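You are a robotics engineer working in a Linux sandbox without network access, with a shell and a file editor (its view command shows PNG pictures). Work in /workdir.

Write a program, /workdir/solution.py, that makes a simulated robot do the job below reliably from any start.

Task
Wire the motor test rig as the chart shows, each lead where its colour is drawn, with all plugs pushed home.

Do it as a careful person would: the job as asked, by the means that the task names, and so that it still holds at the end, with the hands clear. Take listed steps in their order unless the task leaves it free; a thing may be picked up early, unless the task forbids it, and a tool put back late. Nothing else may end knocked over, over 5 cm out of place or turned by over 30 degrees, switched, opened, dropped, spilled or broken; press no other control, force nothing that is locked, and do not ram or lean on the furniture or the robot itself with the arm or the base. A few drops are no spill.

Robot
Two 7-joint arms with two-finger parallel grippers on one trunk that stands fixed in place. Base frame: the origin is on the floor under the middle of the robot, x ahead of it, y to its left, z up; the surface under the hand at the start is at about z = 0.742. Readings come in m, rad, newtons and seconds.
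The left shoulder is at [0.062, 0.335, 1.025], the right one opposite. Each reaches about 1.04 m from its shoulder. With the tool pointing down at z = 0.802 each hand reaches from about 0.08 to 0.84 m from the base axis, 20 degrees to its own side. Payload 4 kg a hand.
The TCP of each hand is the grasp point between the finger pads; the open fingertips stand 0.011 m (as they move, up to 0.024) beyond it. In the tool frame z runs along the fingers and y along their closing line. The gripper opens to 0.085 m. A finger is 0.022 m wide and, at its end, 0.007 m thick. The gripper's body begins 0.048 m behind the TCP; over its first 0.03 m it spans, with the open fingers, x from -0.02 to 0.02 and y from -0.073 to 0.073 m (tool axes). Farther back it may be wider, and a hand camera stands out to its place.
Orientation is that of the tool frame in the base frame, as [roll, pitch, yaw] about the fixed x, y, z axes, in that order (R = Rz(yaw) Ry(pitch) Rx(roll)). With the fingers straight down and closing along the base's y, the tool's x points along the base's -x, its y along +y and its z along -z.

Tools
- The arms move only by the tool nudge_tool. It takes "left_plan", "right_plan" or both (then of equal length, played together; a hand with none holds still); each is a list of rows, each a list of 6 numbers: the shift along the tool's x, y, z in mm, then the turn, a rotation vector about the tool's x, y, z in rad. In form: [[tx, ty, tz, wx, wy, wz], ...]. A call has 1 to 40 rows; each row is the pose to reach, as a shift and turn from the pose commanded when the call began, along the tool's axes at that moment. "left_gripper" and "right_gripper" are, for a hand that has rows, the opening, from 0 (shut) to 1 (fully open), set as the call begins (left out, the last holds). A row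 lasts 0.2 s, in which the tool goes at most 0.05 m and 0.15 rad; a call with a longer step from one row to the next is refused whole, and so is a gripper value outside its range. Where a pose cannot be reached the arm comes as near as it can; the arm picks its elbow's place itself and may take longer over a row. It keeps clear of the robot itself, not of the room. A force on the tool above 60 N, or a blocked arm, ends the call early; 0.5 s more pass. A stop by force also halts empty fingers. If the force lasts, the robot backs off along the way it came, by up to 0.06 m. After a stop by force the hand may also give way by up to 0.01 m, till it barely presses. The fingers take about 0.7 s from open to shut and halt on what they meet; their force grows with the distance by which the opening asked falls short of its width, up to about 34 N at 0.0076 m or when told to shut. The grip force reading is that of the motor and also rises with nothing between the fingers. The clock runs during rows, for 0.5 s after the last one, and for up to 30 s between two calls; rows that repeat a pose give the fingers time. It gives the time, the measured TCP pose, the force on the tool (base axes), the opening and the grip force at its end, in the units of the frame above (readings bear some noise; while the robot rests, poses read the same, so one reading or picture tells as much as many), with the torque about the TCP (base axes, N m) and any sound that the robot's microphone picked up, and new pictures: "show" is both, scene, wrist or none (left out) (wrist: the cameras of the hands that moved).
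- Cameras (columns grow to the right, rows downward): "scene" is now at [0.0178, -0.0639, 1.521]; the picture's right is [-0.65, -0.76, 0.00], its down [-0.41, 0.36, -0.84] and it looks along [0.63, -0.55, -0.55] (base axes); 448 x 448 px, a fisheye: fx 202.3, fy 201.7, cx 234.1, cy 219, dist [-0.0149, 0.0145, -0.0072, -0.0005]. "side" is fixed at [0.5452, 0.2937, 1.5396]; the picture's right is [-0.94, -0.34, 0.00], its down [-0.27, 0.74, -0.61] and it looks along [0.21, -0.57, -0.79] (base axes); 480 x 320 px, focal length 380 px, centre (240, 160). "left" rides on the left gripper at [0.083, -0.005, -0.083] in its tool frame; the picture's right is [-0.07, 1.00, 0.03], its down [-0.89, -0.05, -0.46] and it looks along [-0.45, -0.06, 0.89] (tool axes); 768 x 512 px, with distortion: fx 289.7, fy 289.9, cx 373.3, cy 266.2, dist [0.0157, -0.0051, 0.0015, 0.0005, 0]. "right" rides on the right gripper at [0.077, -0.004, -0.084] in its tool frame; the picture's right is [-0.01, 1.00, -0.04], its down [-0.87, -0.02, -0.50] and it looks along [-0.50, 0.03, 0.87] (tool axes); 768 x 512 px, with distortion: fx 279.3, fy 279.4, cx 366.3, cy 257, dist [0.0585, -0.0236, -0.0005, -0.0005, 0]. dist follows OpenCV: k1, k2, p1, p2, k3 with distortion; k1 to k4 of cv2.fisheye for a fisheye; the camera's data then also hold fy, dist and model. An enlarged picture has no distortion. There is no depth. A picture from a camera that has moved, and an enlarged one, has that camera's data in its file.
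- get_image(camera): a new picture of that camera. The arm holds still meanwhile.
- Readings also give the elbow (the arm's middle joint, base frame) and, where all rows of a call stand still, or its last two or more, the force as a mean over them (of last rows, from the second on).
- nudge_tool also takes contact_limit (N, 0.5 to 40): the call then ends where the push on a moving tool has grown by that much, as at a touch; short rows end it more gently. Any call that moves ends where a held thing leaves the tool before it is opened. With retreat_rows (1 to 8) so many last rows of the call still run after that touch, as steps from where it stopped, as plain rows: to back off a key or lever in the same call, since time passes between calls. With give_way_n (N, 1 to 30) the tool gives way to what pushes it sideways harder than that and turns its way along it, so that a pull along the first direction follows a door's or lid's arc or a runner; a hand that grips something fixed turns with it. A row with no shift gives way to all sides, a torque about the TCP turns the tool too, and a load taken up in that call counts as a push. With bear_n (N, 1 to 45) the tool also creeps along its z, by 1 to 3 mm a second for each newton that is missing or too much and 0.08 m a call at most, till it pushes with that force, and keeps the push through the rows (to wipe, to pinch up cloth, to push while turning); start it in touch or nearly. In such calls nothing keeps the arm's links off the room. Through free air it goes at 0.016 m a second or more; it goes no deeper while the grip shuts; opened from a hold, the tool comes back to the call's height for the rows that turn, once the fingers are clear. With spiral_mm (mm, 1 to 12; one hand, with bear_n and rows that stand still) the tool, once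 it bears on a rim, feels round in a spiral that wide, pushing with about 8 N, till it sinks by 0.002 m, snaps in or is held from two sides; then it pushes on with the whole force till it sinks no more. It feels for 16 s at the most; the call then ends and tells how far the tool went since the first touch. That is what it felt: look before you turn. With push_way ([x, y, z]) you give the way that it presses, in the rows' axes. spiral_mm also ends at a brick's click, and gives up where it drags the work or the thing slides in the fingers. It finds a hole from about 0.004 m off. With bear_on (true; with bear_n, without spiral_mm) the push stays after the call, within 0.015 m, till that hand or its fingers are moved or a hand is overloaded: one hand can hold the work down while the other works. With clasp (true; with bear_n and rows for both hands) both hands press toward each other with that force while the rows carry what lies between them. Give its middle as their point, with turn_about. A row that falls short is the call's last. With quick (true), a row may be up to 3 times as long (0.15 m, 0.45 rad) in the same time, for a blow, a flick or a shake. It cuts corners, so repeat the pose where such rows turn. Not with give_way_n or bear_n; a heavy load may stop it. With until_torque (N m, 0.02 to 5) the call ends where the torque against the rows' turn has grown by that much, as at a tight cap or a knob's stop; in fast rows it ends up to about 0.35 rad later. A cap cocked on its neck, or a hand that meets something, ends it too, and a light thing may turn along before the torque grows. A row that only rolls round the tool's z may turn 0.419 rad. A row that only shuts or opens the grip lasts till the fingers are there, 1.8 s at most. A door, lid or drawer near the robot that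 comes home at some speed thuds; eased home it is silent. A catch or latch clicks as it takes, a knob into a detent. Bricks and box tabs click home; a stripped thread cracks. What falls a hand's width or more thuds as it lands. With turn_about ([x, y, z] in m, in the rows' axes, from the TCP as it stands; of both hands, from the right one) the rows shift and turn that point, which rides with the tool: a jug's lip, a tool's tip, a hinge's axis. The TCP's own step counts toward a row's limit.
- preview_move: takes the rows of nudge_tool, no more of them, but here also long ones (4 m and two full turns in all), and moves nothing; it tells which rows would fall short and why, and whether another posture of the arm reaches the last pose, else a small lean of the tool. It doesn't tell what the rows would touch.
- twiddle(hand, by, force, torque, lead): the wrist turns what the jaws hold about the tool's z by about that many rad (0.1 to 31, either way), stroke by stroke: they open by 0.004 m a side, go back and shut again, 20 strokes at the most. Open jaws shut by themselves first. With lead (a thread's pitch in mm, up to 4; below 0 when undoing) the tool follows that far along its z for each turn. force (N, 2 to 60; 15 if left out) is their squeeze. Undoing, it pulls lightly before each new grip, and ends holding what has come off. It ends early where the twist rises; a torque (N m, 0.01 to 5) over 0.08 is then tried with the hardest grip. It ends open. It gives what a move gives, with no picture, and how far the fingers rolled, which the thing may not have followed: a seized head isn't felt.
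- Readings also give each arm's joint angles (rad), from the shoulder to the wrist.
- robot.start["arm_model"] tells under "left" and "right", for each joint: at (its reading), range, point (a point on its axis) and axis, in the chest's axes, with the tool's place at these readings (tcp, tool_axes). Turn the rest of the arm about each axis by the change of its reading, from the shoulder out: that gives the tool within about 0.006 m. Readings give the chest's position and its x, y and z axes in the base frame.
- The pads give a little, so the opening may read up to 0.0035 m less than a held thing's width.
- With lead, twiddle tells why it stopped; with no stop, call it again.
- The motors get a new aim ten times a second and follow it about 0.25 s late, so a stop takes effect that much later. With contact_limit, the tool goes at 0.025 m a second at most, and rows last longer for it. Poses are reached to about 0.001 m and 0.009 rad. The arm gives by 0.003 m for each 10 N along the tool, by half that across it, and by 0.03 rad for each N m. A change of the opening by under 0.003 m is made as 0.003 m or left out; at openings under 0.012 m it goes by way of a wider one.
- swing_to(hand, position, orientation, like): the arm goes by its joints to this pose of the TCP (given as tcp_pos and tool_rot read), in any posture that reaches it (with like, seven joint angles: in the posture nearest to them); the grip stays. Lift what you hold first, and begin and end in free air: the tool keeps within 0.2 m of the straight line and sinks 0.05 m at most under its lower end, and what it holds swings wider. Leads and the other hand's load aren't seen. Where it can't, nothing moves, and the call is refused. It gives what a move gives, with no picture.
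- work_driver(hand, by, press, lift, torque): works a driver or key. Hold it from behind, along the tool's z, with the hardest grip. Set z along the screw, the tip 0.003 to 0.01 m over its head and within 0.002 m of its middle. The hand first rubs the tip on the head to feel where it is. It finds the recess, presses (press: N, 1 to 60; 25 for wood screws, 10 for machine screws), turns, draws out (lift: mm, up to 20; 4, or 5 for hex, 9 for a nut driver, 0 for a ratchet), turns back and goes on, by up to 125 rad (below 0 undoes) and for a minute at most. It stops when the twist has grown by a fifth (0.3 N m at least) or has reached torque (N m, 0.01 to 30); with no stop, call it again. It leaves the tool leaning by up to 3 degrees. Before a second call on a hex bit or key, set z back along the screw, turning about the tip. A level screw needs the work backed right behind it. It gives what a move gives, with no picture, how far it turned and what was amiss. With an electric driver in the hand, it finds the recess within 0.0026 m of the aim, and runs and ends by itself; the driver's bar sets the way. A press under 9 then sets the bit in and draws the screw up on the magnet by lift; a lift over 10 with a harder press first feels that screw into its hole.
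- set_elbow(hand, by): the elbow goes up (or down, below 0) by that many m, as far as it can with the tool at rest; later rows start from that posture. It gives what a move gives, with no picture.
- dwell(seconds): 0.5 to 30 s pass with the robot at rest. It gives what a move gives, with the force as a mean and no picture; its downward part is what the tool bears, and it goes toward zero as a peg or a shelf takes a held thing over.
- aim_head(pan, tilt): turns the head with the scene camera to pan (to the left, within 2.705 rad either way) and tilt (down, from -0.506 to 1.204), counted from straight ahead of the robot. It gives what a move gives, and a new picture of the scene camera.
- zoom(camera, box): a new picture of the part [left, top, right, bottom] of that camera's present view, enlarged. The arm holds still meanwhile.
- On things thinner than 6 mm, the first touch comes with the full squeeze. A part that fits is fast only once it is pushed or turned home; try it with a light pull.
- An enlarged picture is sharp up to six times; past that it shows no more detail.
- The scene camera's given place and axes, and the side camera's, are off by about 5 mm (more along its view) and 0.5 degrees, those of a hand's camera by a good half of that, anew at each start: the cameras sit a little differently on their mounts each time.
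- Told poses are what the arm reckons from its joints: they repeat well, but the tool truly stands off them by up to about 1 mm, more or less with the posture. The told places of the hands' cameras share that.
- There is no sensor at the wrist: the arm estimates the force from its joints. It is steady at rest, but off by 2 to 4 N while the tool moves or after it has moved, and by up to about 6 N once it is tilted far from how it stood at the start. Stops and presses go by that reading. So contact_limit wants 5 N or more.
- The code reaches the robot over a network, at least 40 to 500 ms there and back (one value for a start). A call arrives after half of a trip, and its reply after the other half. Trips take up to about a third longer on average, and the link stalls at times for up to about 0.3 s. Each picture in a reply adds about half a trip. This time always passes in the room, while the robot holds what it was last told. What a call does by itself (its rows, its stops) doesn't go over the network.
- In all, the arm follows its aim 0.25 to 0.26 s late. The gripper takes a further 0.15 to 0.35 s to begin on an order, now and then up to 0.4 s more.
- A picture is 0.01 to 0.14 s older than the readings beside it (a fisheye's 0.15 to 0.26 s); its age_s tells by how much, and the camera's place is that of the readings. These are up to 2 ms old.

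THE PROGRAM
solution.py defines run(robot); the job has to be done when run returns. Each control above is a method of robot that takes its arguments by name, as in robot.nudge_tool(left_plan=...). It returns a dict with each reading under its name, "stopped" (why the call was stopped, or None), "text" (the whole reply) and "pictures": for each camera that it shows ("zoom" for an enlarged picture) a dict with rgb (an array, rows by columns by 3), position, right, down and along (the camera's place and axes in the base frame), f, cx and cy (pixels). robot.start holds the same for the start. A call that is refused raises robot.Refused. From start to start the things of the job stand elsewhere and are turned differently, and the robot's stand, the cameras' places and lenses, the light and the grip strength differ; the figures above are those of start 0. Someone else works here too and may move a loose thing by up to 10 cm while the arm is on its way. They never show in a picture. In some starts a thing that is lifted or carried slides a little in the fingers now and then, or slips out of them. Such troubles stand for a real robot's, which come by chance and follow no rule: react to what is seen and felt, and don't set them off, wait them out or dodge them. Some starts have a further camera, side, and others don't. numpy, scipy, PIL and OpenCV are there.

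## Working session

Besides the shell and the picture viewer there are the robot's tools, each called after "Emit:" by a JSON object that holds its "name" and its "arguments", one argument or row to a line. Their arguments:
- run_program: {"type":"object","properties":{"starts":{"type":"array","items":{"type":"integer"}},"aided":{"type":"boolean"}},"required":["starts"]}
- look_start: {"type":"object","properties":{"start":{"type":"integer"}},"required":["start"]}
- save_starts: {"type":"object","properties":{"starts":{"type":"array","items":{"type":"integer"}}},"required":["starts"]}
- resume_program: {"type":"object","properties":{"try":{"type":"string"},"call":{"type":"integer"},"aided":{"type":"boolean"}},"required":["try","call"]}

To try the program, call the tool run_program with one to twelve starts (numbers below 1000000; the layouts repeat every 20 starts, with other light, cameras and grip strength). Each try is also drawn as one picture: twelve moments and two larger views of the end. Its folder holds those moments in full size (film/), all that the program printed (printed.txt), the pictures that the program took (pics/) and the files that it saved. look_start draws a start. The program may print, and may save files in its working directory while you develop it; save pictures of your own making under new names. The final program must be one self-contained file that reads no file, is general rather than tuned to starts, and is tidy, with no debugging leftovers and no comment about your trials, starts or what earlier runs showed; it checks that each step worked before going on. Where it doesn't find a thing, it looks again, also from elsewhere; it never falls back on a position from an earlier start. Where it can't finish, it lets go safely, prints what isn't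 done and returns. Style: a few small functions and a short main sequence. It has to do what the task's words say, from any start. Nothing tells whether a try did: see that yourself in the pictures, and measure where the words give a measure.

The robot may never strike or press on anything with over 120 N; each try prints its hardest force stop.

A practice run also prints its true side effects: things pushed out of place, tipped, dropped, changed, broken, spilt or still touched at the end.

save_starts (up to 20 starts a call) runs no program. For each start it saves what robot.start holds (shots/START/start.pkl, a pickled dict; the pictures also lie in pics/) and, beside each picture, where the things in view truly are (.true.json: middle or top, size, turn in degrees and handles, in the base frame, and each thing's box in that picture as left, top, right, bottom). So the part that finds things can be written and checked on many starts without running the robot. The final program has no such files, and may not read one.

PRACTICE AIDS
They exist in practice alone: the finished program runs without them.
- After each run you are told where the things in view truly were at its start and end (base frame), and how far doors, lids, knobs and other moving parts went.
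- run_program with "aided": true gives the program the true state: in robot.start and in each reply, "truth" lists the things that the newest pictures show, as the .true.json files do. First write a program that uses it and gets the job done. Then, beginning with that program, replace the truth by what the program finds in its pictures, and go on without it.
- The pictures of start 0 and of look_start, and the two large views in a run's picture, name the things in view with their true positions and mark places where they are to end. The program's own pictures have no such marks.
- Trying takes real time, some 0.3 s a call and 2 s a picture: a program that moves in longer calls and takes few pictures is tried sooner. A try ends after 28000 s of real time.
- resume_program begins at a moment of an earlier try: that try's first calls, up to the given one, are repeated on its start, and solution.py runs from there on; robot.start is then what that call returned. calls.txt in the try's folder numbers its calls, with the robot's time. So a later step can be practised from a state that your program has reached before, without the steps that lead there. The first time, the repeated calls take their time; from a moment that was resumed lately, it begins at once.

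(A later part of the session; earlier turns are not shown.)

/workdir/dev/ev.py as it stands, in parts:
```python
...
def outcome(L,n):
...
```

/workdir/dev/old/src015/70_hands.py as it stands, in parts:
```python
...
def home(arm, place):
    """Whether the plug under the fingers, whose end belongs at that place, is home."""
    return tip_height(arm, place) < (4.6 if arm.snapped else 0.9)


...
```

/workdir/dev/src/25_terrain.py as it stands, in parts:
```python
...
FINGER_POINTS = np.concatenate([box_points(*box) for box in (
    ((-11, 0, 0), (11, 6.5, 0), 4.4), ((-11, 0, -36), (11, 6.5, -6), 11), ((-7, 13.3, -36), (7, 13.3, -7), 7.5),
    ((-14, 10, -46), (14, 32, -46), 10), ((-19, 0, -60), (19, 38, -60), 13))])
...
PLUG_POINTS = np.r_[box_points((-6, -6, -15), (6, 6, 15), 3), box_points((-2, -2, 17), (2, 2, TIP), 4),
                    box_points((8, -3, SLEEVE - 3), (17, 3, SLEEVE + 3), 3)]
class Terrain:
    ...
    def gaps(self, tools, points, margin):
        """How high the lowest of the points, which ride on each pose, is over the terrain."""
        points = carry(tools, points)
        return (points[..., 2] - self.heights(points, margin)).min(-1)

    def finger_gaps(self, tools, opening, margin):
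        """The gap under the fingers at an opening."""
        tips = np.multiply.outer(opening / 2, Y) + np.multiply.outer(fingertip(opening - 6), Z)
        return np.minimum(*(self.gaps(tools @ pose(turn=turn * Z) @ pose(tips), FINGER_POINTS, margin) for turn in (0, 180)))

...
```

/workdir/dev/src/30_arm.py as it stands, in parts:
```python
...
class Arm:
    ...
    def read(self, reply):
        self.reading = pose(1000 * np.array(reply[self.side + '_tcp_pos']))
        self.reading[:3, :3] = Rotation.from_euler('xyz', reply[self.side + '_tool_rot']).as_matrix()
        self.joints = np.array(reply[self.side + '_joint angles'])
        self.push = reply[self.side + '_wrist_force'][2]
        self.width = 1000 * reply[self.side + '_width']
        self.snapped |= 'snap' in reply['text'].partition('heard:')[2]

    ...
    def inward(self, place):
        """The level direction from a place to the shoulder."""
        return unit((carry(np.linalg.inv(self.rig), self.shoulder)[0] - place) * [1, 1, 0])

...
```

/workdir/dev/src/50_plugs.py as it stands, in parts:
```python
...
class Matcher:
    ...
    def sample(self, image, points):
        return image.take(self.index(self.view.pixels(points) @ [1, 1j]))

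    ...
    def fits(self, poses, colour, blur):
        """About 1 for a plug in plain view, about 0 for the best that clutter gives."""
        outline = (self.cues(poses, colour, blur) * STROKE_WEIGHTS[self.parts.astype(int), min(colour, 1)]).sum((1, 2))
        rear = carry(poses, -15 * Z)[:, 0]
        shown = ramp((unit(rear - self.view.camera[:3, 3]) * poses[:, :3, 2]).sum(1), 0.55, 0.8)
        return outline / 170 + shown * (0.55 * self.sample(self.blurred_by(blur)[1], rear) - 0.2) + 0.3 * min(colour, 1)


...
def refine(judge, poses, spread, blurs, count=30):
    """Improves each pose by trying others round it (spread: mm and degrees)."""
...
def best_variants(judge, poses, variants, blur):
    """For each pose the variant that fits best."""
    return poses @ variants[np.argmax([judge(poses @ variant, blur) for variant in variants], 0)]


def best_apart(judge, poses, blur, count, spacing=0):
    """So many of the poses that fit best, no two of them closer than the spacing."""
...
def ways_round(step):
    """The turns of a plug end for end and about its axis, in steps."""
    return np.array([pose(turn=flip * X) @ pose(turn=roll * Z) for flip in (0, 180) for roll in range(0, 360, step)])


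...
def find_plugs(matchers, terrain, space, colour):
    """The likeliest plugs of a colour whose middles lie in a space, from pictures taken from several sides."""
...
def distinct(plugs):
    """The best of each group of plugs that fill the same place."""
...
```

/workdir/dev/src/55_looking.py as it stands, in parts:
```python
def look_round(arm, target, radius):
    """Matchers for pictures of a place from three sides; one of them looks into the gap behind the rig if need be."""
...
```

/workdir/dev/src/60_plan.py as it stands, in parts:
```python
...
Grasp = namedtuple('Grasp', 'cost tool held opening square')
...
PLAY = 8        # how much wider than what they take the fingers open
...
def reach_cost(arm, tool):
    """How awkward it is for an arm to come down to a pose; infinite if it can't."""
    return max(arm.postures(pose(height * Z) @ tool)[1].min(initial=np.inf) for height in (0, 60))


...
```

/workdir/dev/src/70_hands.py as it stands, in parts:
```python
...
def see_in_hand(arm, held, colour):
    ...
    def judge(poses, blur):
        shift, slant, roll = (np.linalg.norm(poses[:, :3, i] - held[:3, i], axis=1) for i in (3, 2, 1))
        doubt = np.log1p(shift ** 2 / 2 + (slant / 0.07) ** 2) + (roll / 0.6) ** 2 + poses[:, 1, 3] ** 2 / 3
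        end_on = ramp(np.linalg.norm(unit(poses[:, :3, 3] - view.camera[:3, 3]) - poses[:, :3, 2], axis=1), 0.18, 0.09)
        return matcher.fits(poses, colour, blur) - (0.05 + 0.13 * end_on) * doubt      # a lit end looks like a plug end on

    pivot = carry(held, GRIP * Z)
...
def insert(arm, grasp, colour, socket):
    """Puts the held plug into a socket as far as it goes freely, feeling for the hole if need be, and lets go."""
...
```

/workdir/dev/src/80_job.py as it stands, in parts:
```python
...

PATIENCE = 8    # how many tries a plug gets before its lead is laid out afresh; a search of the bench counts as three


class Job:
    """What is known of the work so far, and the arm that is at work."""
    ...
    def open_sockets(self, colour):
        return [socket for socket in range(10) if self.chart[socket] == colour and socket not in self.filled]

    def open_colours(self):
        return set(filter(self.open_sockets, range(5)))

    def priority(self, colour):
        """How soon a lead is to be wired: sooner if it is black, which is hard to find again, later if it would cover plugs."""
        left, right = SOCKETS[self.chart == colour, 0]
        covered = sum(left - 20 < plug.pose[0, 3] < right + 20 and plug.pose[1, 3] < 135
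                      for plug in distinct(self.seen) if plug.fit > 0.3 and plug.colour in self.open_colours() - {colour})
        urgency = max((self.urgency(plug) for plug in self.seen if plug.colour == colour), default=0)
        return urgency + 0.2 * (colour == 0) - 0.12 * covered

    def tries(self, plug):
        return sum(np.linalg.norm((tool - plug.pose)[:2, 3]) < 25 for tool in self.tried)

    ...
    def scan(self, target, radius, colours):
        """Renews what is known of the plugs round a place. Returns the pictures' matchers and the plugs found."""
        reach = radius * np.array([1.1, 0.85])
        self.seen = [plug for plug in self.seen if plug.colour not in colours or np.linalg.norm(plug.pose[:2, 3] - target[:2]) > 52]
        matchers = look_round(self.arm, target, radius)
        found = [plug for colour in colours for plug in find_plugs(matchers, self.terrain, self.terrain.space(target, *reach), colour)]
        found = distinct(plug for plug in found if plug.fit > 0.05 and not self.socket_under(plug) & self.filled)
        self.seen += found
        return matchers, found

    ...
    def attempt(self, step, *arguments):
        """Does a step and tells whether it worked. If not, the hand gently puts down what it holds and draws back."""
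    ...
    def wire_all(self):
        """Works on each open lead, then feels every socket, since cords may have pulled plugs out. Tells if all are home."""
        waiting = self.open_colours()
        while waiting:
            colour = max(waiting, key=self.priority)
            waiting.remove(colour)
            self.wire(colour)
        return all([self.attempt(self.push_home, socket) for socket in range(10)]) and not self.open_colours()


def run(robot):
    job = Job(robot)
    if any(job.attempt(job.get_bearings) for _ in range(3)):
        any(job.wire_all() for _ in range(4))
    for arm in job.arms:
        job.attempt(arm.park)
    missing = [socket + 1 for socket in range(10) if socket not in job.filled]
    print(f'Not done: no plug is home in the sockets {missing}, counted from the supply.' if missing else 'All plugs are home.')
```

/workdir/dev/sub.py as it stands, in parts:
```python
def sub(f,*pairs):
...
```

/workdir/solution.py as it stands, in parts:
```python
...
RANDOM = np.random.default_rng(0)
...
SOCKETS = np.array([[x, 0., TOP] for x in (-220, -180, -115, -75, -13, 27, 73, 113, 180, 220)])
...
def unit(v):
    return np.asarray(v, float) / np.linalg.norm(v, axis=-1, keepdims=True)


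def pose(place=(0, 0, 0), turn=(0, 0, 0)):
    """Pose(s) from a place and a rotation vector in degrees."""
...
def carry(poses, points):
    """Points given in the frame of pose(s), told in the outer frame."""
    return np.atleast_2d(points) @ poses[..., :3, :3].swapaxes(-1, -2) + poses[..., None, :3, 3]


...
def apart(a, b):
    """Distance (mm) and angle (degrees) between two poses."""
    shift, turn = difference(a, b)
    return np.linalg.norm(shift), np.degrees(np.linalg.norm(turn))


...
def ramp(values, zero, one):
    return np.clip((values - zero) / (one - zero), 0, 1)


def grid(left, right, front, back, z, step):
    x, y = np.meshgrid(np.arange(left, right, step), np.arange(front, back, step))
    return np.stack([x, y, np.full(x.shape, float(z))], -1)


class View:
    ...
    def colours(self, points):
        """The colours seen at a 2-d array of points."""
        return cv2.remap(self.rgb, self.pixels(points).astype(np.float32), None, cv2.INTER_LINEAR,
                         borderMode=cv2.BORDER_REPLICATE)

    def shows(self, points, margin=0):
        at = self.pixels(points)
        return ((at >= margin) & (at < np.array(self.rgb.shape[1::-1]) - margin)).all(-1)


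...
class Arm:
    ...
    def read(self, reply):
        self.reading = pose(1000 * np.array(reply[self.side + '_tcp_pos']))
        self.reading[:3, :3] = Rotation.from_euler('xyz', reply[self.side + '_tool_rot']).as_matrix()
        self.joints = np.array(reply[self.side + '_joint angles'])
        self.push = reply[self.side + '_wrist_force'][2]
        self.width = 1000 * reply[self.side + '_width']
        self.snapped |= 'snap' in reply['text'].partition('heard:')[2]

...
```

```bash
cd /workdir/dev; awk 'length>120 {print FILENAME":"FNR":"length": "$0}' src/*.py
```

```text
src/25_terrain.py:49:135:         points = middle * [1, 1, 0] + np.array([grid(-half_width, half_width, -half_depth, half_depth, z, 4) for z in range(7, 75, 6)])
src/25_terrain.py:60:125:         return np.minimum(*(self.gaps(tools @ pose(turn=turn * Z) @ pose(tips), FINGER_POINTS, margin) for turn in (0, 180)))
src/30_arm.py:12:122:         self.rig = pose([550, 0, ROUGH_TABLE_HEIGHT], -90 * Z)   # the rig's frame in the base frame, as this arm finds it
src/30_arm.py:177:128:         *offsets, turns = np.transpose(list(product(np.linspace(-1.2, 1.2, 17), np.linspace(-1.2, 1.2, 17), [0], (0, -50, 50))))
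src/30_arm.py:180:122:         costs += sum(ramp(np.linalg.norm(ways - unit(target - other.camera[:3, 3]), axis=1), 0.45, 0) for other in others)
src/40_rig.py:66:130:     bands = [np.clip(half + 0.25 - abs(radius - middle), 0, 0.5) for middle, half in ((3.4, 0.4), (5, 0.5), (7, 0.6), (8.8, 0.6))]
src/50_plugs.py:17:121:     """How much each pixel has each of the leads' colours. Black is what is darker than its surroundings within reach."""
src/50_plugs.py:44:122:     """The strokes by which a plug is known: ends, radii, half size of the core, part, and side (0: toward the camera)."""
src/50_plugs.py:159:124:         mask -= (1 - 0.6 * busy) * cv2.erode(mask, np.ones((int(23 * matcher.scale),) * 2))      # ground of the same colour
src/50_plugs.py:169:128:                      for tilt, step in ((90, 20), (115, 24), (140, 36), (162, 72), (180, 360)) for turn in range(0, 360, step)])
src/50_plugs.py:173:123:         poses = best_variants(judge, best_apart(judge, poses, blurs[0], count * effort, spacing), ways_round(45), blurs[1])
src/55_looking.py:14:123:     """The plug that is known to stand upright at a place, turned as pictures show it, and points on the cords round it."""
src/55_looking.py:39:121:     worth = np.minimum(room, 45) + 0.12 * area @ arm.inward(target) - 0.3 * np.linalg.norm(area - near, axis=2).clip(245)
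src/60_plan.py:3:122: # tool: the pose to grip in; held: the plug's pose in the tool's frame; square: the pads hold its body square to its axis.
src/60_plan.py:23:134:     return frames @ pose(turn=np.outer(lean * near_upright, Y)) @ pose(np.outer(aside, X) + np.outer(depth * near_upright, Z)), square
src/60_plan.py:60:127:     return [Grasp(cost[i] + 2 * skew[i], tools[i], held[i], opening[i], square[i] and abs(held[i, 1, 3]) < 0.3) for i in clear]
src/60_plan.py:67:124:         kind = (grasp.square, *np.round(grasp.held[0, :3] * (4 if grasp.square else 1.5)), *np.round(5 * grasp.tool[:2, 2]))
src/60_plan.py:69:122:             alike = sum(apart(tool, grasp.tool)[0] < 20 and abs(tool[:3, 1] @ grasp.tool[:3, 1]) > 0.9 for tool in failed)
src/70_hands.py:36:125:     """The pose in the tool's frame of a plug that is held by its body, as the hand's camera sees it unless cords hide it."""
src/70_hands.py:47:123:         return matcher.fits(poses, colour, blur) - (0.05 + 0.13 * end_on) * doubt      # a lit end looks like a plug end on
src/70_hands.py:52:126:     best = best_apart(judge, refine(judge, starts, (1.5, 0.3, 1.5, 0, 4, 0, 6), (1.5, 1, 1, 0.7, 0.5, 0.3, 0.3, 0.2)), 0.5, 1)
src/70_hands.py:77:136:     tools = pose(turn=np.outer(lean, np.cross(Z, inward)) + np.outer(aside, inward)) @ pose(turn=np.outer(turn, Z)) @ pose(turn=180 * X)
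src/70_hands.py:79:128:     lift = 1.5 - np.minimum(arm.terrain.gaps(tools @ held, PLUG_POINTS, 1), arm.terrain.finger_gaps(tools, arm.width + PLAY, 3))
src/70_hands.py:83:133:     return [(costs[i] + 0.8 * arm.posture(tools[i])[1] + 0.2 * reach_cost(arm, tools[i]), tools[i]) for i in np.argsort(costs)[:500]]
src/70_hands.py:185:121:     """Presses a socket's plug in with the shut fingers and feels whether it stays home, wiping off cords that lie on it.
src/80_job.py:55:128:         """How soon a lead is to be wired: sooner if it is black, which is hard to find again, later if it would cover plugs."""
src/80_job.py:58:122:                       for plug in distinct(self.seen) if plug.fit > 0.3 and plug.colour in self.open_colours() - {colour})
src/80_job.py:66:122:         """Sure, untried plugs go first; of those, the ones that would be dragged, get covered or hold their lead back."""
src/80_job.py:68:139:         return min(plug.fit, 0.55) - 0.06 * self.tries(plug) + 0.3 * far + 0.07 * (plug.pose[1, 3] < 135) + 0.25 * (plug.pose[2, 2] < -0.9)
src/80_job.py:73:132:         self.seen = [plug for plug in self.seen if plug.colour not in colours or np.linalg.norm(plug.pose[:2, 3] - target[:2]) > 52]
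src/80_job.py:75:135:         found = [plug for colour in colours for plug in find_plugs(matchers, self.terrain, self.terrain.space(target, *reach), colour)]
src/80_job.py:89:123:             return sorted((plug for plug in plugs if plug.colour == colour and plug.fit - 0.04 * self.tries(plug) > least),
src/80_job.py:96:121:                     others = [carry(other.pose, PLUG_POINTS) for other in found if other is not plug and other.fit > 0.3]
src/80_job.py:104:121:         places = [(middle + x, y, 0) for x in (0, -250, 250, -500, 500) for y in (110, 20, 250) if abs(middle + x) < 400]
src/80_job.py:137:123:         anchor = next((SOCKETS[i] for i in sockets if i in self.filled), (SOCKETS[sockets].mean(0) + plug.pose[:3, 3]) / 2)
src/80_job.py:154:123:         """Presses a socket's plug home, if it has one, turning it to and fro where it stays proud. Notes how that went."""
src/80_job.py:206:136:                 socket = min(holders & self.filled, key=lambda socket: abs(socket - self.open_sockets(colour)[0]) + 2 * RANDOM.random())
src/80_job.py:211:125:         """Works on each open lead, then feels every socket, since cords may have pulled plugs out. Tells if all are home."""
src/80_job.py:227:128:     print(f'Not done: no plug is home in the sockets {missing}, counted from the supply.' if missing else 'All plugs are home.')
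```

```bash
cd /workdir/dev; cat > /tmp/tidy.py <<'EOF'
import sys; sys.path.insert(0,'/workdir/dev')
from sub import sub
sub('src/25_terrain.py',
"""        points = middle * [1, 1, 0] + np.array([grid(-half_width, half_width, -half_depth, half_depth, z, 4) for z in range(7, 75, 6)])
""","""        layers = [grid(-half_width, half_width, -half_depth, half_depth, z, 4) for z in range(7, 75, 6)]
        points = middle * [1, 1, 0] + np.array(layers)
""",
"""        return np.minimum(*(self.gaps(tools @ pose(turn=turn * Z) @ pose(tips), FINGER_POINTS, margin) for turn in (0, 180)))
""","""        fingers = (tools @ pose(turn=turn * Z) @ pose(tips) for turn in (0, 180))
        return np.minimum(*(self.gaps(finger, FINGER_POINTS, margin) for finger in fingers))
""")
sub('src/30_arm.py',
"""-90 * Z)   # the rig's frame in the base frame, as this arm finds it""","""-90 * Z)      # the rig in the base frame, as this arm finds it""",
"""        self.joints = np.array(reply[self.side + '_joint angles'])
""","""        self.joints = np.array(reply[self.side + '_joint angles'])
        self.time = reply['time_s']
""",
"""        *offsets, turns = np.transpose(list(product(np.linspace(-1.2, 1.2, 17), np.linspace(-1.2, 1.2, 17), [0], (0, -50, 50))))
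""","""        spread = np.linspace(-1.2, 1.2, 17)
        *offsets, turns = np.transpose(list(product(spread, spread, [0], (0, -50, 50))))
""",
"""        costs += sum(ramp(np.linalg.norm(ways - unit(target - other.camera[:3, 3]), axis=1), 0.45, 0) for other in others)
""","""        for other in others:
            costs += ramp(np.linalg.norm(ways - unit(target - other.camera[:3, 3]), axis=1), 0.45, 0)
""")
sub('src/40_rig.py',
"""    bands = [np.clip(half + 0.25 - abs(radius - middle), 0, 0.5) for middle, half in ((3.4""",
"""    bands = [np.clip(half + 0.25 - abs(radius - middle), 0, 0.5)
             for middle, half in ((3.4""")
sub('src/50_plugs.py',
'''"""How much each pixel has each of the leads' colours. Black is what is darker than its surroundings within reach."""''',
'''"""How much each pixel has each of the leads' colours. Black is what is darker than all round it within reach."""''',
'''"""The strokes by which a plug is known: ends, radii, half size of the core, part, and side (0: toward the camera)."""''',
'''"""The strokes of a plug's outline: ends, radii, half size of the core, part, and side (0: toward the camera)."""''',
"""        mask -= (1 - 0.6 * busy) * cv2.erode(mask, np.ones((int(23 * matcher.scale),) * 2))      # ground of the same colour
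        clearness.append(matcher.sample(mask, space) * matcher.view.shows(space))
""","""        ground = cv2.erode(mask, np.ones((int(23 * matcher.scale),) * 2))
        clearness.append(matcher.sample(mask - (1 - 0.6 * busy) * ground, space) * matcher.view.shows(space))
""",
"""                     for tilt, step in ((90, 20), (115, 24), (140, 36), (162, 72), (180, 360)) for turn in range(0, 360, step)])
""","""                     for tilt, step in ((90, 20), (115, 24), (140, 36), (162, 72), (180, 360))
                     for turn in range(0, 360, step)])
""",
"""        poses = best_variants(judge, best_apart(judge, poses, blurs[0], count * effort, spacing), ways_round(45), blurs[1])
        poses = refine(judge, poses, spread, blurs)
""","""        poses = best_apart(judge, poses, blurs[0], count * effort, spacing)
        poses = refine(judge, best_variants(judge, poses, ways_round(45), blurs[1]), spread, blurs)
""")
sub('src/55_looking.py',
'''"""The plug that is known to stand upright at a place, turned as pictures show it, and points on the cords round it."""''',
'''"""The plug that stands upright at a place, turned as pictures show it, and points on the cords round it."""''',
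"""    worth = np.minimum(room, 45) + 0.12 * area @ arm.inward(target) - 0.3 * np.linalg.norm(area - near, axis=2).clip(245)
""","""    stretch = np.linalg.norm(area - near, axis=2).clip(245)
    worth = np.minimum(room, 45) + 0.12 * area @ arm.inward(target) - 0.3 * stretch
""")
sub('src/60_plan.py',
"""# tool: the pose to grip in; held: the plug's pose in the tool's frame; square: the pads hold its body square to its axis.""",
"""# tool: the pose to grip in; held: the plug's pose in the tool's frame; square: the pads close square on its body.""",
"""    return frames @ pose(turn=np.outer(lean * near_upright, Y)) @ pose(np.outer(aside, X) + np.outer(depth * near_upright, Z)), square
""","""    frames = frames @ pose(turn=np.outer(lean * near_upright, Y))
    return frames @ pose(np.outer(aside, X) + np.outer(depth * near_upright, Z)), square
""",
"""    return [Grasp(cost[i] + 2 * skew[i], tools[i], held[i], opening[i], square[i] and abs(held[i, 1, 3]) < 0.3) for i in clear]
""","""    square &= abs(held[:, 1, 3]) < 0.3
    return [Grasp(cost[i] + 2 * skew[i], tools[i], held[i], opening[i], square[i]) for i in clear]
""",
"""        kind = (grasp.square, *np.round(grasp.held[0, :3] * (4 if grasp.square else 1.5)), *np.round(5 * grasp.tool[:2, 2]))
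""","""        fineness = 4 if grasp.square else 1.5
        kind = (grasp.square, *np.round(fineness * grasp.held[0, :3]), *np.round(5 * grasp.tool[:2, 2]))
""",
"""            alike = sum(apart(tool, grasp.tool)[0] < 20 and abs(tool[:3, 1] @ grasp.tool[:3, 1]) > 0.9 for tool in failed)
""","""            alike = sum(apart(tool, grasp.tool)[0] < 20 and abs(tool[:3, 1] @ grasp.tool[:3, 1]) > 0.9
                        for tool in failed)
""")
sub('src/70_hands.py',
'''"""The pose in the tool's frame of a plug that is held by its body, as the hand's camera sees it unless cords hide it."""''',
'''"""The pose in the hand of a plug that is held by its body, as the hand's camera sees it unless cords hide it."""''',
"""        end_on = ramp(np.linalg.norm(unit(poses[:, :3, 3] - view.camera[:3, 3]) - poses[:, :3, 2], axis=1), 0.18, 0.09)
        return matcher.fits(poses, colour, blur) - (0.05 + 0.13 * end_on) * doubt      # a lit end looks like a plug end on
""","""        # A brightly lit end alone looks like a whole plug that is seen end on.
        end_on = ramp(np.linalg.norm(unit(poses[:, :3, 3] - view.camera[:3, 3]) - poses[:, :3, 2], axis=1), 0.18, 0.09)
        return matcher.fits(poses, colour, blur) - (0.05 + 0.13 * end_on) * doubt
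""",
"""    best = best_apart(judge, refine(judge, starts, (1.5, 0.3, 1.5, 0, 4, 0, 6), (1.5, 1, 1, 0.7, 0.5, 0.3, 0.3, 0.2)), 0.5, 1)
""","""    poses = refine(judge, starts, (1.5, 0.3, 1.5, 0, 4, 0, 6), (1.5, 1, 1, 0.7, 0.5, 0.3, 0.3, 0.2))
    best = best_apart(judge, poses, 0.5, 1)
""",
"""    tools = pose(turn=np.outer(lean, np.cross(Z, inward)) + np.outer(aside, inward)) @ pose(turn=np.outer(turn, Z)) @ pose(turn=180 * X)
""","""    leans = pose(turn=np.outer(lean, np.cross(Z, inward)) + np.outer(aside, inward))
    tools = leans @ pose(turn=np.outer(turn, Z)) @ pose(turn=180 * X)
""",
"""    lift = 1.5 - np.minimum(arm.terrain.gaps(tools @ held, PLUG_POINTS, 1), arm.terrain.finger_gaps(tools, arm.width + PLAY, 3))
""","""    lift = 1.5 - np.minimum(arm.terrain.gaps(tools @ held, PLUG_POINTS, 1),
                            arm.terrain.finger_gaps(tools, arm.width + PLAY, 3))
""",
"""0.2 * reach_cost(arm, tools[i]), tools[i]) for i in np.argsort(costs)[:500]]
""","""0.2 * reach_cost(arm, tools[i]), tools[i])
            for i in np.argsort(costs)[:500]]
""",
'''"""Presses a socket's plug in with the shut fingers and feels whether it stays home, wiping off cords that lie on it.''',
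'''"""Presses a socket's plug in with the shut fingers and feels if it stays home, wiping off cords that lie on it.''')
sub('src/80_job.py',
"""PATIENCE = 8    # how many tries a plug gets before its lead is laid out afresh; a search of the bench counts as three
""","""PATIENCE = 8    # how many tries a plug gets before its lead is laid out afresh; a search of the bench counts as three
TIME_ALLOWED = 9000     # seconds, after which no further lead is begun
""",
'''"""How soon a lead is to be wired: sooner if it is black, which is hard to find again, later if it would cover plugs."""''',
'''"""How soon a lead is wired: sooner if it is black and so hard to find again, later if it would cover plugs."""''',
"""        covered = sum(left - 20 < plug.pose[0, 3] < right + 20 and plug.pose[1, 3] < 135
                      for plug in distinct(self.seen) if plug.fit > 0.3 and plug.colour in self.open_colours() - {colour})
""","""        others = self.open_colours() - {colour}
        covered = sum(left - 20 < plug.pose[0, 3] < right + 20 and plug.pose[1, 3] < 135
                      for plug in distinct(self.seen) if plug.fit > 0.3 and plug.colour in others)
""",
'''"""Sure, untried plugs go first; of those, the ones that would be dragged, get covered or hold their lead back."""''',
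'''"""Sure, untried plugs go first; of those, the ones that would be dragged, get covered or hold a lead back."""''',
"""        return min(plug.fit, 0.55) - 0.06 * self.tries(plug) + 0.3 * far + 0.07 * (plug.pose[1, 3] < 135) + 0.25 * (plug.pose[2, 2] < -0.9)
""","""        in_front, upright = plug.pose[1, 3] < 135, plug.pose[2, 2] < -0.9
        return min(plug.fit, 0.55) - 0.06 * self.tries(plug) + 0.3 * far + 0.07 * in_front + 0.25 * upright
""",
("""        reach = radius * np.array([1.1, 0.85])""", """        found = distinct(plug for plug in found if plug.fit > 0.05"""),
"""        self.seen = [plug for plug in self.seen
                     if plug.colour not in colours or np.linalg.norm(plug.pose[:2, 3] - target[:2]) > 52]
        matchers, space = look_round(self.arm, target, radius), self.terrain.space(target, 1.1 * radius, 0.85 * radius)
        found = [plug for colour in colours for plug in find_plugs(matchers, self.terrain, space, colour)]
""",
"""            return sorted((plug for plug in plugs if plug.colour == colour and plug.fit - 0.04 * self.tries(plug) > least),
                          key=self.urgency, reverse=True)
""","""            plugs = [plug for plug in plugs if plug.colour == colour and plug.fit - 0.04 * self.tries(plug) > least]
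            return sorted(plugs, key=self.urgency, reverse=True)
""",
"""                    others = [carry(other.pose, PLUG_POINTS) for other in found if other is not plug and other.fit > 0.3]
""","""                    others = [carry(other.pose, PLUG_POINTS) for other in found
                              if other is not plug and other.fit > 0.3]
""",
"""        places = [(middle + x, y, 0) for x in (0, -250, 250, -500, 500) for y in (110, 20, 250) if abs(middle + x) < 400]
""","""        places = [(middle + x, y, 0) for x, y in product((0, -250, 250, -500, 500), (110, 20, 250))
                  if abs(middle + x) < 400]
""",
"""        anchor = next((SOCKETS[i] for i in sockets if i in self.filled), (SOCKETS[sockets].mean(0) + plug.pose[:3, 3]) / 2)
""","""        halfway = (SOCKETS[sockets].mean(0) + plug.pose[:3, 3]) / 2
        anchor = next((SOCKETS[socket] for socket in sockets if socket in self.filled), halfway)
""",
'''"""Presses a socket's plug home, if it has one, turning it to and fro where it stays proud. Notes how that went."""''',
'''"""Presses a socket's plug home, if it has one, turning it to and fro if it stays proud. Notes the outcome."""''',
"""                socket = min(holders & self.filled, key=lambda socket: abs(socket - self.open_sockets(colour)[0]) + 2 * RANDOM.random())
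""","""                empty = self.open_sockets(colour)[0]
                socket = min(holders & self.filled, key=lambda socket: abs(socket - empty) + 2 * RANDOM.random())
""",
'''"""Works on each open lead, then feels every socket, since cords may have pulled plugs out. Tells if all are home."""''',
'''"""Works on each open lead, then feels every socket, since cords can pull plugs out. Tells if all are home."""''',
"""        while waiting:
""","""        while waiting and self.arm.time < TIME_ALLOWED:
""",
("""def run(robot):""", None),
"""def run(robot):
    job = Job(robot)
    if any(job.attempt(job.get_bearings) for _ in range(3)):
        for _ in range(4):
            if job.wire_all():
                break
    for arm in job.arms:
        job.attempt(arm.park)
    job.report()
""",
"""for socket in range(10)]) and not self.open_colours()
""","""for socket in range(10)]) and not self.open_colours()

    def report(self):
        missing = [socket + 1 for socket in range(10) if socket not in self.filled]
        if missing:
            print(f'Not done: no plug is home in the sockets {missing}, counted from the supply.')
        else:
            print('All plugs are home.')
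""")
EOF
python3 /tmp/tidy.py; awk 'length>120 {print FILENAME":"FNR":"length": "$0}' src/*.py; sh build.sh; tail -n 30 ../solution.py; cat old/src036/*.py > /tmp/old.py; diff /tmp/old.py ../solution.py | head -250
```

```text
                socket = min(holders & self.filled, key=lambda socket: abs(socket - empty) + 2 * RANDOM.random())
                self.note(socket, False, 0)
                self.try_plug(self.chart[socket], hoisting=socket in own)

    def wire_all(self):
        """Works on each open lead, then feels every socket, since cords can pull plugs out. Tells if all are home."""
        waiting = self.open_colours()
        while waiting and self.arm.time < TIME_ALLOWED:
            colour = max(waiting, key=self.priority)
            waiting.remove(colour)
            self.wire(colour)
        return all([self.attempt(self.push_home, socket) for socket in range(10)]) and not self.open_colours()

    def report(self):
        missing = [socket + 1 for socket in range(10) if socket not in self.filled]
        if missing:
            print(f'Not done: no plug is home in the sockets {missing}, counted from the supply.')
        else:
            print('All plugs are home.')


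def run(robot):
    job = Job(robot)
    if any(job.attempt(job.get_bearings) for _ in range(3)):
        for _ in range(4):
            if job.wire_all():
                break
    for arm in job.arms:
        job.attempt(arm.park)
    job.report()
192c192,193
<         points = middle * [1, 1, 0] + np.array([grid(-half_width, half_width, -half_depth, half_depth, z, 4) for z in range(7, 75, 6)])
---
>         layers = [grid(-half_width, half_width, -half_depth, half_depth, z, 4) for z in range(7, 75, 6)]
>         points = middle * [1, 1, 0] + np.array(layers)
203c204,205
<         return np.minimum(*(self.gaps(tools @ pose(turn=turn * Z) @ pose(tips), FINGER_POINTS, margin) for turn in (0, 180)))
---
>         fingers = (tools @ pose(turn=turn * Z) @ pose(tips) for turn in (0, 180))
>         return np.minimum(*(self.gaps(finger, FINGER_POINTS, margin) for finger in fingers))
228c230
<         self.rig = pose([550, 0, ROUGH_TABLE_HEIGHT], -90 * Z)   # the rig's frame in the base frame, as this arm finds it
---
>         self.rig = pose([550, 0, ROUGH_TABLE_HEIGHT], -90 * Z)      # the rig in the base frame, as this arm finds it
240a243
>         self.time = reply['time_s']
393c396,397
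<         *offsets, turns = np.transpose(list(product(np.linspace(-1.2, 1.2, 17), np.linspace(-1.2, 1.2, 17), [0], (0, -50, 50))))
---
>         spread = np.linspace(-1.2, 1.2, 17)
>         *offsets, turns = np.transpose(list(product(spread, spread, [0], (0, -50, 50))))
396c400,401
<         costs += sum(ramp(np.linalg.norm(ways - unit(target - other.camera[:3, 3]), axis=1), 0.45, 0) for other in others)
---
>         for other in others:
>             costs += ramp(np.linalg.norm(ways - unit(target - other.camera[:3, 3]), axis=1), 0.45, 0)
476c481,482
<     bands = [np.clip(half + 0.25 - abs(radius - middle), 0, 0.5) for middle, half in ((3.4, 0.4), (5, 0.5), (7, 0.6), (8.8, 0.6))]
---
>     bands = [np.clip(half + 0.25 - abs(radius - middle), 0, 0.5)
>              for middle, half in ((3.4, 0.4), (5, 0.5), (7, 0.6), (8.8, 0.6))]
543c549
<     """How much each pixel has each of the leads' colours. Black is what is darker than its surroundings within reach."""
---
>     """How much each pixel has each of the leads' colours. Black is what is darker than all round it within reach."""
570c576
<     """The strokes by which a plug is known: ends, radii, half size of the core, part, and side (0: toward the camera)."""
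---
>     """The strokes of a plug's outline: ends, radii, half size of the core, part, and side (0: toward the camera)."""
685,686c691,692
<         mask -= (1 - 0.6 * busy) * cv2.erode(mask, np.ones((int(23 * matcher.scale),) * 2))      # ground of the same colour
<         clearness.append(matcher.sample(mask, space) * matcher.view.shows(space))
---
>         ground = cv2.erode(mask, np.ones((int(23 * matcher.scale),) * 2))
>         clearness.append(matcher.sample(mask - (1 - 0.6 * busy) * ground, space) * matcher.view.shows(space))
695c701,702
<                      for tilt, step in ((90, 20), (115, 24), (140, 36), (162, 72), (180, 360)) for turn in range(0, 360, step)])
---
>                      for tilt, step in ((90, 20), (115, 24), (140, 36), (162, 72), (180, 360))
>                      for turn in range(0, 360, step)])
699,700c706,707
<         poses = best_variants(judge, best_apart(judge, poses, blurs[0], count * effort, spacing), ways_round(45), blurs[1])
<         poses = refine(judge, poses, spread, blurs)
---
>         poses = best_apart(judge, poses, blurs[0], count * effort, spacing)
>         poses = refine(judge, best_variants(judge, poses, ways_round(45), blurs[1]), spread, blurs)
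732c739
<     """The plug that is known to stand upright at a place, turned as pictures show it, and points on the cords round it."""
---
>     """The plug that stands upright at a place, turned as pictures show it, and points on the cords round it."""
757c764,765
<     worth = np.minimum(room, 45) + 0.12 * area @ arm.inward(target) - 0.3 * np.linalg.norm(area - near, axis=2).clip(245)
---
>     stretch = np.linalg.norm(area - near, axis=2).clip(245)
>     worth = np.minimum(room, 45) + 0.12 * area @ arm.inward(target) - 0.3 * stretch
776c784
< # tool: the pose to grip in; held: the plug's pose in the tool's frame; square: the pads hold its body square to its axis.
---
> # tool: the pose to grip in; held: the plug's pose in the tool's frame; square: the pads close square on its body.
796c804,805
<     return frames @ pose(turn=np.outer(lean * near_upright, Y)) @ pose(np.outer(aside, X) + np.outer(depth * near_upright, Z)), square
---
>     frames = frames @ pose(turn=np.outer(lean * near_upright, Y))
>     return frames @ pose(np.outer(aside, X) + np.outer(depth * near_upright, Z)), square
833c842,843
<     return [Grasp(cost[i] + 2 * skew[i], tools[i], held[i], opening[i], square[i] and abs(held[i, 1, 3]) < 0.3) for i in clear]
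---
>     square &= abs(held[:, 1, 3]) < 0.3
>     return [Grasp(cost[i] + 2 * skew[i], tools[i], held[i], opening[i], square[i]) for i in clear]
840c850,851
<         kind = (grasp.square, *np.round(grasp.held[0, :3] * (4 if grasp.square else 1.5)), *np.round(5 * grasp.tool[:2, 2]))
---
>         fineness = 4 if grasp.square else 1.5
>         kind = (grasp.square, *np.round(fineness * grasp.held[0, :3]), *np.round(5 * grasp.tool[:2, 2]))
842c853,854
<             alike = sum(apart(tool, grasp.tool)[0] < 20 and abs(tool[:3, 1] @ grasp.tool[:3, 1]) > 0.9 for tool in failed)
---
>             alike = sum(apart(tool, grasp.tool)[0] < 20 and abs(tool[:3, 1] @ grasp.tool[:3, 1]) > 0.9
>                         for tool in failed)
918c930
<     """The pose in the tool's frame of a plug that is held by its body, as the hand's camera sees it unless cords hide it."""
---
>     """The pose in the hand of a plug that is held by its body, as the hand's camera sees it unless cords hide it."""
927a940
>         # A brightly lit end alone looks like a whole plug that is seen end on.
929c942
<         return matcher.fits(poses, colour, blur) - (0.05 + 0.13 * end_on) * doubt      # a lit end looks like a plug end on
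---
>         return matcher.fits(poses, colour, blur) - (0.05 + 0.13 * end_on) * doubt
934c947,948
<     best = best_apart(judge, refine(judge, starts, (1.5, 0.3, 1.5, 0, 4, 0, 6), (1.5, 1, 1, 0.7, 0.5, 0.3, 0.3, 0.2)), 0.5, 1)
---
>     poses = refine(judge, starts, (1.5, 0.3, 1.5, 0, 4, 0, 6), (1.5, 1, 1, 0.7, 0.5, 0.3, 0.3, 0.2))
>     best = best_apart(judge, poses, 0.5, 1)
959c973,974
<     tools = pose(turn=np.outer(lean, np.cross(Z, inward)) + np.outer(aside, inward)) @ pose(turn=np.outer(turn, Z)) @ pose(turn=180 * X)
---
>     leans = pose(turn=np.outer(lean, np.cross(Z, inward)) + np.outer(aside, inward))
>     tools = leans @ pose(turn=np.outer(turn, Z)) @ pose(turn=180 * X)
961c976,977
<     lift = 1.5 - np.minimum(arm.terrain.gaps(tools @ held, PLUG_POINTS, 1), arm.terrain.finger_gaps(tools, arm.width + PLAY, 3))
---
>     lift = 1.5 - np.minimum(arm.terrain.gaps(tools @ held, PLUG_POINTS, 1),
>                             arm.terrain.finger_gaps(tools, arm.width + PLAY, 3))
965c981,982
<     return [(costs[i] + 0.8 * arm.posture(tools[i])[1] + 0.2 * reach_cost(arm, tools[i]), tools[i]) for i in np.argsort(costs)[:500]]
---
>     return [(costs[i] + 0.8 * arm.posture(tools[i])[1] + 0.2 * reach_cost(arm, tools[i]), tools[i])
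>             for i in np.argsort(costs)[:500]]
1067c1084
<     """Presses a socket's plug in with the shut fingers and feels whether it stays home, wiping off cords that lie on it.
---
>     """Presses a socket's plug in with the shut fingers and feels if it stays home, wiping off cords that lie on it.
1131a1149
> TIME_ALLOWED = 9000     # seconds, after which no further lead is begun
1183c1201
<         """How soon a lead is to be wired: sooner if it is black, which is hard to find again, later if it would cover plugs."""
---
>         """How soon a lead is wired: sooner if it is black and so hard to find again, later if it would cover plugs."""
1184a1203
>         others = self.open_colours() - {colour}
1186c1205
<                       for plug in distinct(self.seen) if plug.fit > 0.3 and plug.colour in self.open_colours() - {colour})
---
>                       for plug in distinct(self.seen) if plug.fit > 0.3 and plug.colour in others)
1194c1213
<         """Sure, untried plugs go first; of those, the ones that would be dragged, get covered or hold their lead back."""
---
>         """Sure, untried plugs go first; of those, the ones that would be dragged, get covered or hold a lead back."""
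1196c1215,1216
<         return min(plug.fit, 0.55) - 0.06 * self.tries(plug) + 0.3 * far + 0.07 * (plug.pose[1, 3] < 135) + 0.25 * (plug.pose[2, 2] < -0.9)
---
>         in_front, upright = plug.pose[1, 3] < 135, plug.pose[2, 2] < -0.9
>         return min(plug.fit, 0.55) - 0.06 * self.tries(plug) + 0.3 * far + 0.07 * in_front + 0.25 * upright
1200,1203c1220,1223
<         reach = radius * np.array([1.1, 0.85])
<         self.seen = [plug for plug in self.seen if plug.colour not in colours or np.linalg.norm(plug.pose[:2, 3] - target[:2]) > 52]
<         matchers = look_round(self.arm, target, radius)
<         found = [plug for colour in colours for plug in find_plugs(matchers, self.terrain, self.terrain.space(target, *reach), colour)]
---
>         self.seen = [plug for plug in self.seen
>                      if plug.colour not in colours or np.linalg.norm(plug.pose[:2, 3] - target[:2]) > 52]
>         matchers, space = look_round(self.arm, target, radius), self.terrain.space(target, 1.1 * radius, 0.85 * radius)
>         found = [plug for colour in colours for plug in find_plugs(matchers, self.terrain, space, colour)]
1217,1218c1237,1238
<             return sorted((plug for plug in plugs if plug.colour == colour and plug.fit - 0.04 * self.tries(plug) > least),
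<                           key=self.urgency, reverse=True)
---
>             plugs = [plug for plug in plugs if plug.colour == colour and plug.fit - 0.04 * self.tries(plug) > least]
>             return sorted(plugs, key=self.urgency, reverse=True)
1224c1244,1245
<                     others = [carry(other.pose, PLUG_POINTS) for other in found if other is not plug and other.fit > 0.3]
---
>                     others = [carry(other.pose, PLUG_POINTS) for other in found
>                               if other is not plug and other.fit > 0.3]
1232c1253,1254
<         places = [(middle + x, y, 0) for x in (0, -250, 250, -500, 500) for y in (110, 20, 250) if abs(middle + x) < 400]
---
>         places = [(middle + x, y, 0) for x, y in product((0, -250, 250, -500, 500), (110, 20, 250))
>                   if abs(middle + x) < 400]
1265c1287,1288
<         anchor = next((SOCKETS[i] for i in sockets if i in self.filled), (SOCKETS[sockets].mean(0) + plug.pose[:3, 3]) / 2)
---
>         halfway = (SOCKETS[sockets].mean(0) + plug.pose[:3, 3]) / 2
>         anchor = next((SOCKETS[socket] for socket in sockets if socket in self.filled), halfway)
1282c1305
<         """Presses a socket's plug home, if it has one, turning it to and fro where it stays proud. Notes how that went."""
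---
>         """Presses a socket's plug home, if it has one, turning it to and fro if it stays proud. Notes the outcome."""
1334c1357,1358
<                 socket = min(holders & self.filled, key=lambda socket: abs(socket - self.open_sockets(colour)[0]) + 2 * RANDOM.random())
---
>                 empty = self.open_sockets(colour)[0]
>                 socket = min(holders & self.filled, key=lambda socket: abs(socket - empty) + 2 * RANDOM.random())
1339c1363
<         """Works on each open lead, then feels every socket, since cords may have pulled plugs out. Tells if all are home."""
---
>         """Works on each open lead, then feels every socket, since cords can pull plugs out. Tells if all are home."""
1341c1365
<         while waiting:
---
>         while waiting and self.arm.time < TIME_ALLOWED:
1346a1371,1377
>     def report(self):
>         missing = [socket + 1 for socket in range(10) if socket not in self.filled]
>         if missing:
>             print(f'Not done: no plug is home in the sockets {missing}, counted from the supply.')
>         else:
>             print('All plugs are home.')
> 
1351c1382,1384
<         any(job.wire_all() for _ in range(4))
---
>         for _ in range(4):
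>             if job.wire_all():
>                 break
1354,1355c1387
<     missing = [socket + 1 for socket in range(10) if socket not in job.filled]
<     print(f'Not done: no plug is home in the sockets {missing}, counted from the supply.' if missing else 'All plugs are home.')
---
>     job.report()
```

```bash
cd /workdir; python3 - <<'EOF'
import pickle,glob,ast,re
s=pickle.load(open(sorted(glob.glob('shots/*/start.pkl'))[0],'rb')); print(s['time_s'])
src=open('solution.py').read()
t=ast.parse(src)
names=set()
for n in t.body:
    if isinstance(n,(ast.FunctionDef,ast.ClassDef)):
        names.add(n.name)
        if isinstance(n,ast.ClassDef):
            names|={m.name for m in n.body if isinstance(m,ast.FunctionDef)}
    elif isinstance(n,ast.Assign):
        for x in ast.walk(n.targets[0]):
            if isinstance(x,ast.Name): names.add(x.id)
    elif isinstance(n,(ast.Import,ast.ImportFrom)):
        names|={a.asname or a.name for a in n.names}
used={x.id for x in ast.walk(t) if isinstance(x,ast.Name) and isinstance(x.ctx,ast.Load)}|{x.attr for x in ast.walk(t) if isinstance(x,ast.Attribute)}
print('unused',names-used)
import builtins
stored={x.id for x in ast.walk(t) if isinstance(x,ast.Name) and isinstance(x.ctx,ast.Store)}|{a.arg for a in ast.walk(t) if isinstance(a,ast.arg)}|{f.name for f in ast.walk(t) if isinstance(f,ast.FunctionDef)}
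print('undefined',{x.id for x in ast.walk(t) if isinstance(x,ast.Name)}-stored-names-set(dir(builtins)))
for f in ast.walk(t):
    if isinstance(f,ast.FunctionDef):
        st={x.id for x in ast.walk(f) if isinstance(x,ast.Name) and isinstance(x.ctx,ast.Store)}|{a.arg for a in ast.walk(f) if isinstance(a,ast.arg)}
        ld={x.id for x in ast.walk(f) if isinstance(x,ast.Name) and isinstance(x.ctx,ast.Load)}
        if st-ld-{'_','self'}: print(f.name,'unused locals',st-ld)
        if f in t.body or any(isinstance(c,ast.ClassDef) and f in c.body for c in t.body):
            u=ld-st-names-set(dir(builtins))-{g.name for g in ast.walk(f) if isinstance(g,ast.FunctionDef)}
            if u: print(f.name,'undefined',u)
print(len(src.split('\n')))
EOF
mkdir -p dev/old/src037; cp dev/src/*.py dev/old/src037/; grep -n "open(\|print(" solution.py
```

```text
0.0
unused {'__init__'}
undefined set()
1388
1374:            print(f'Not done: no plug is home in the sockets {missing}, counted from the supply.')
1376:            print('All plugs are home.')
```

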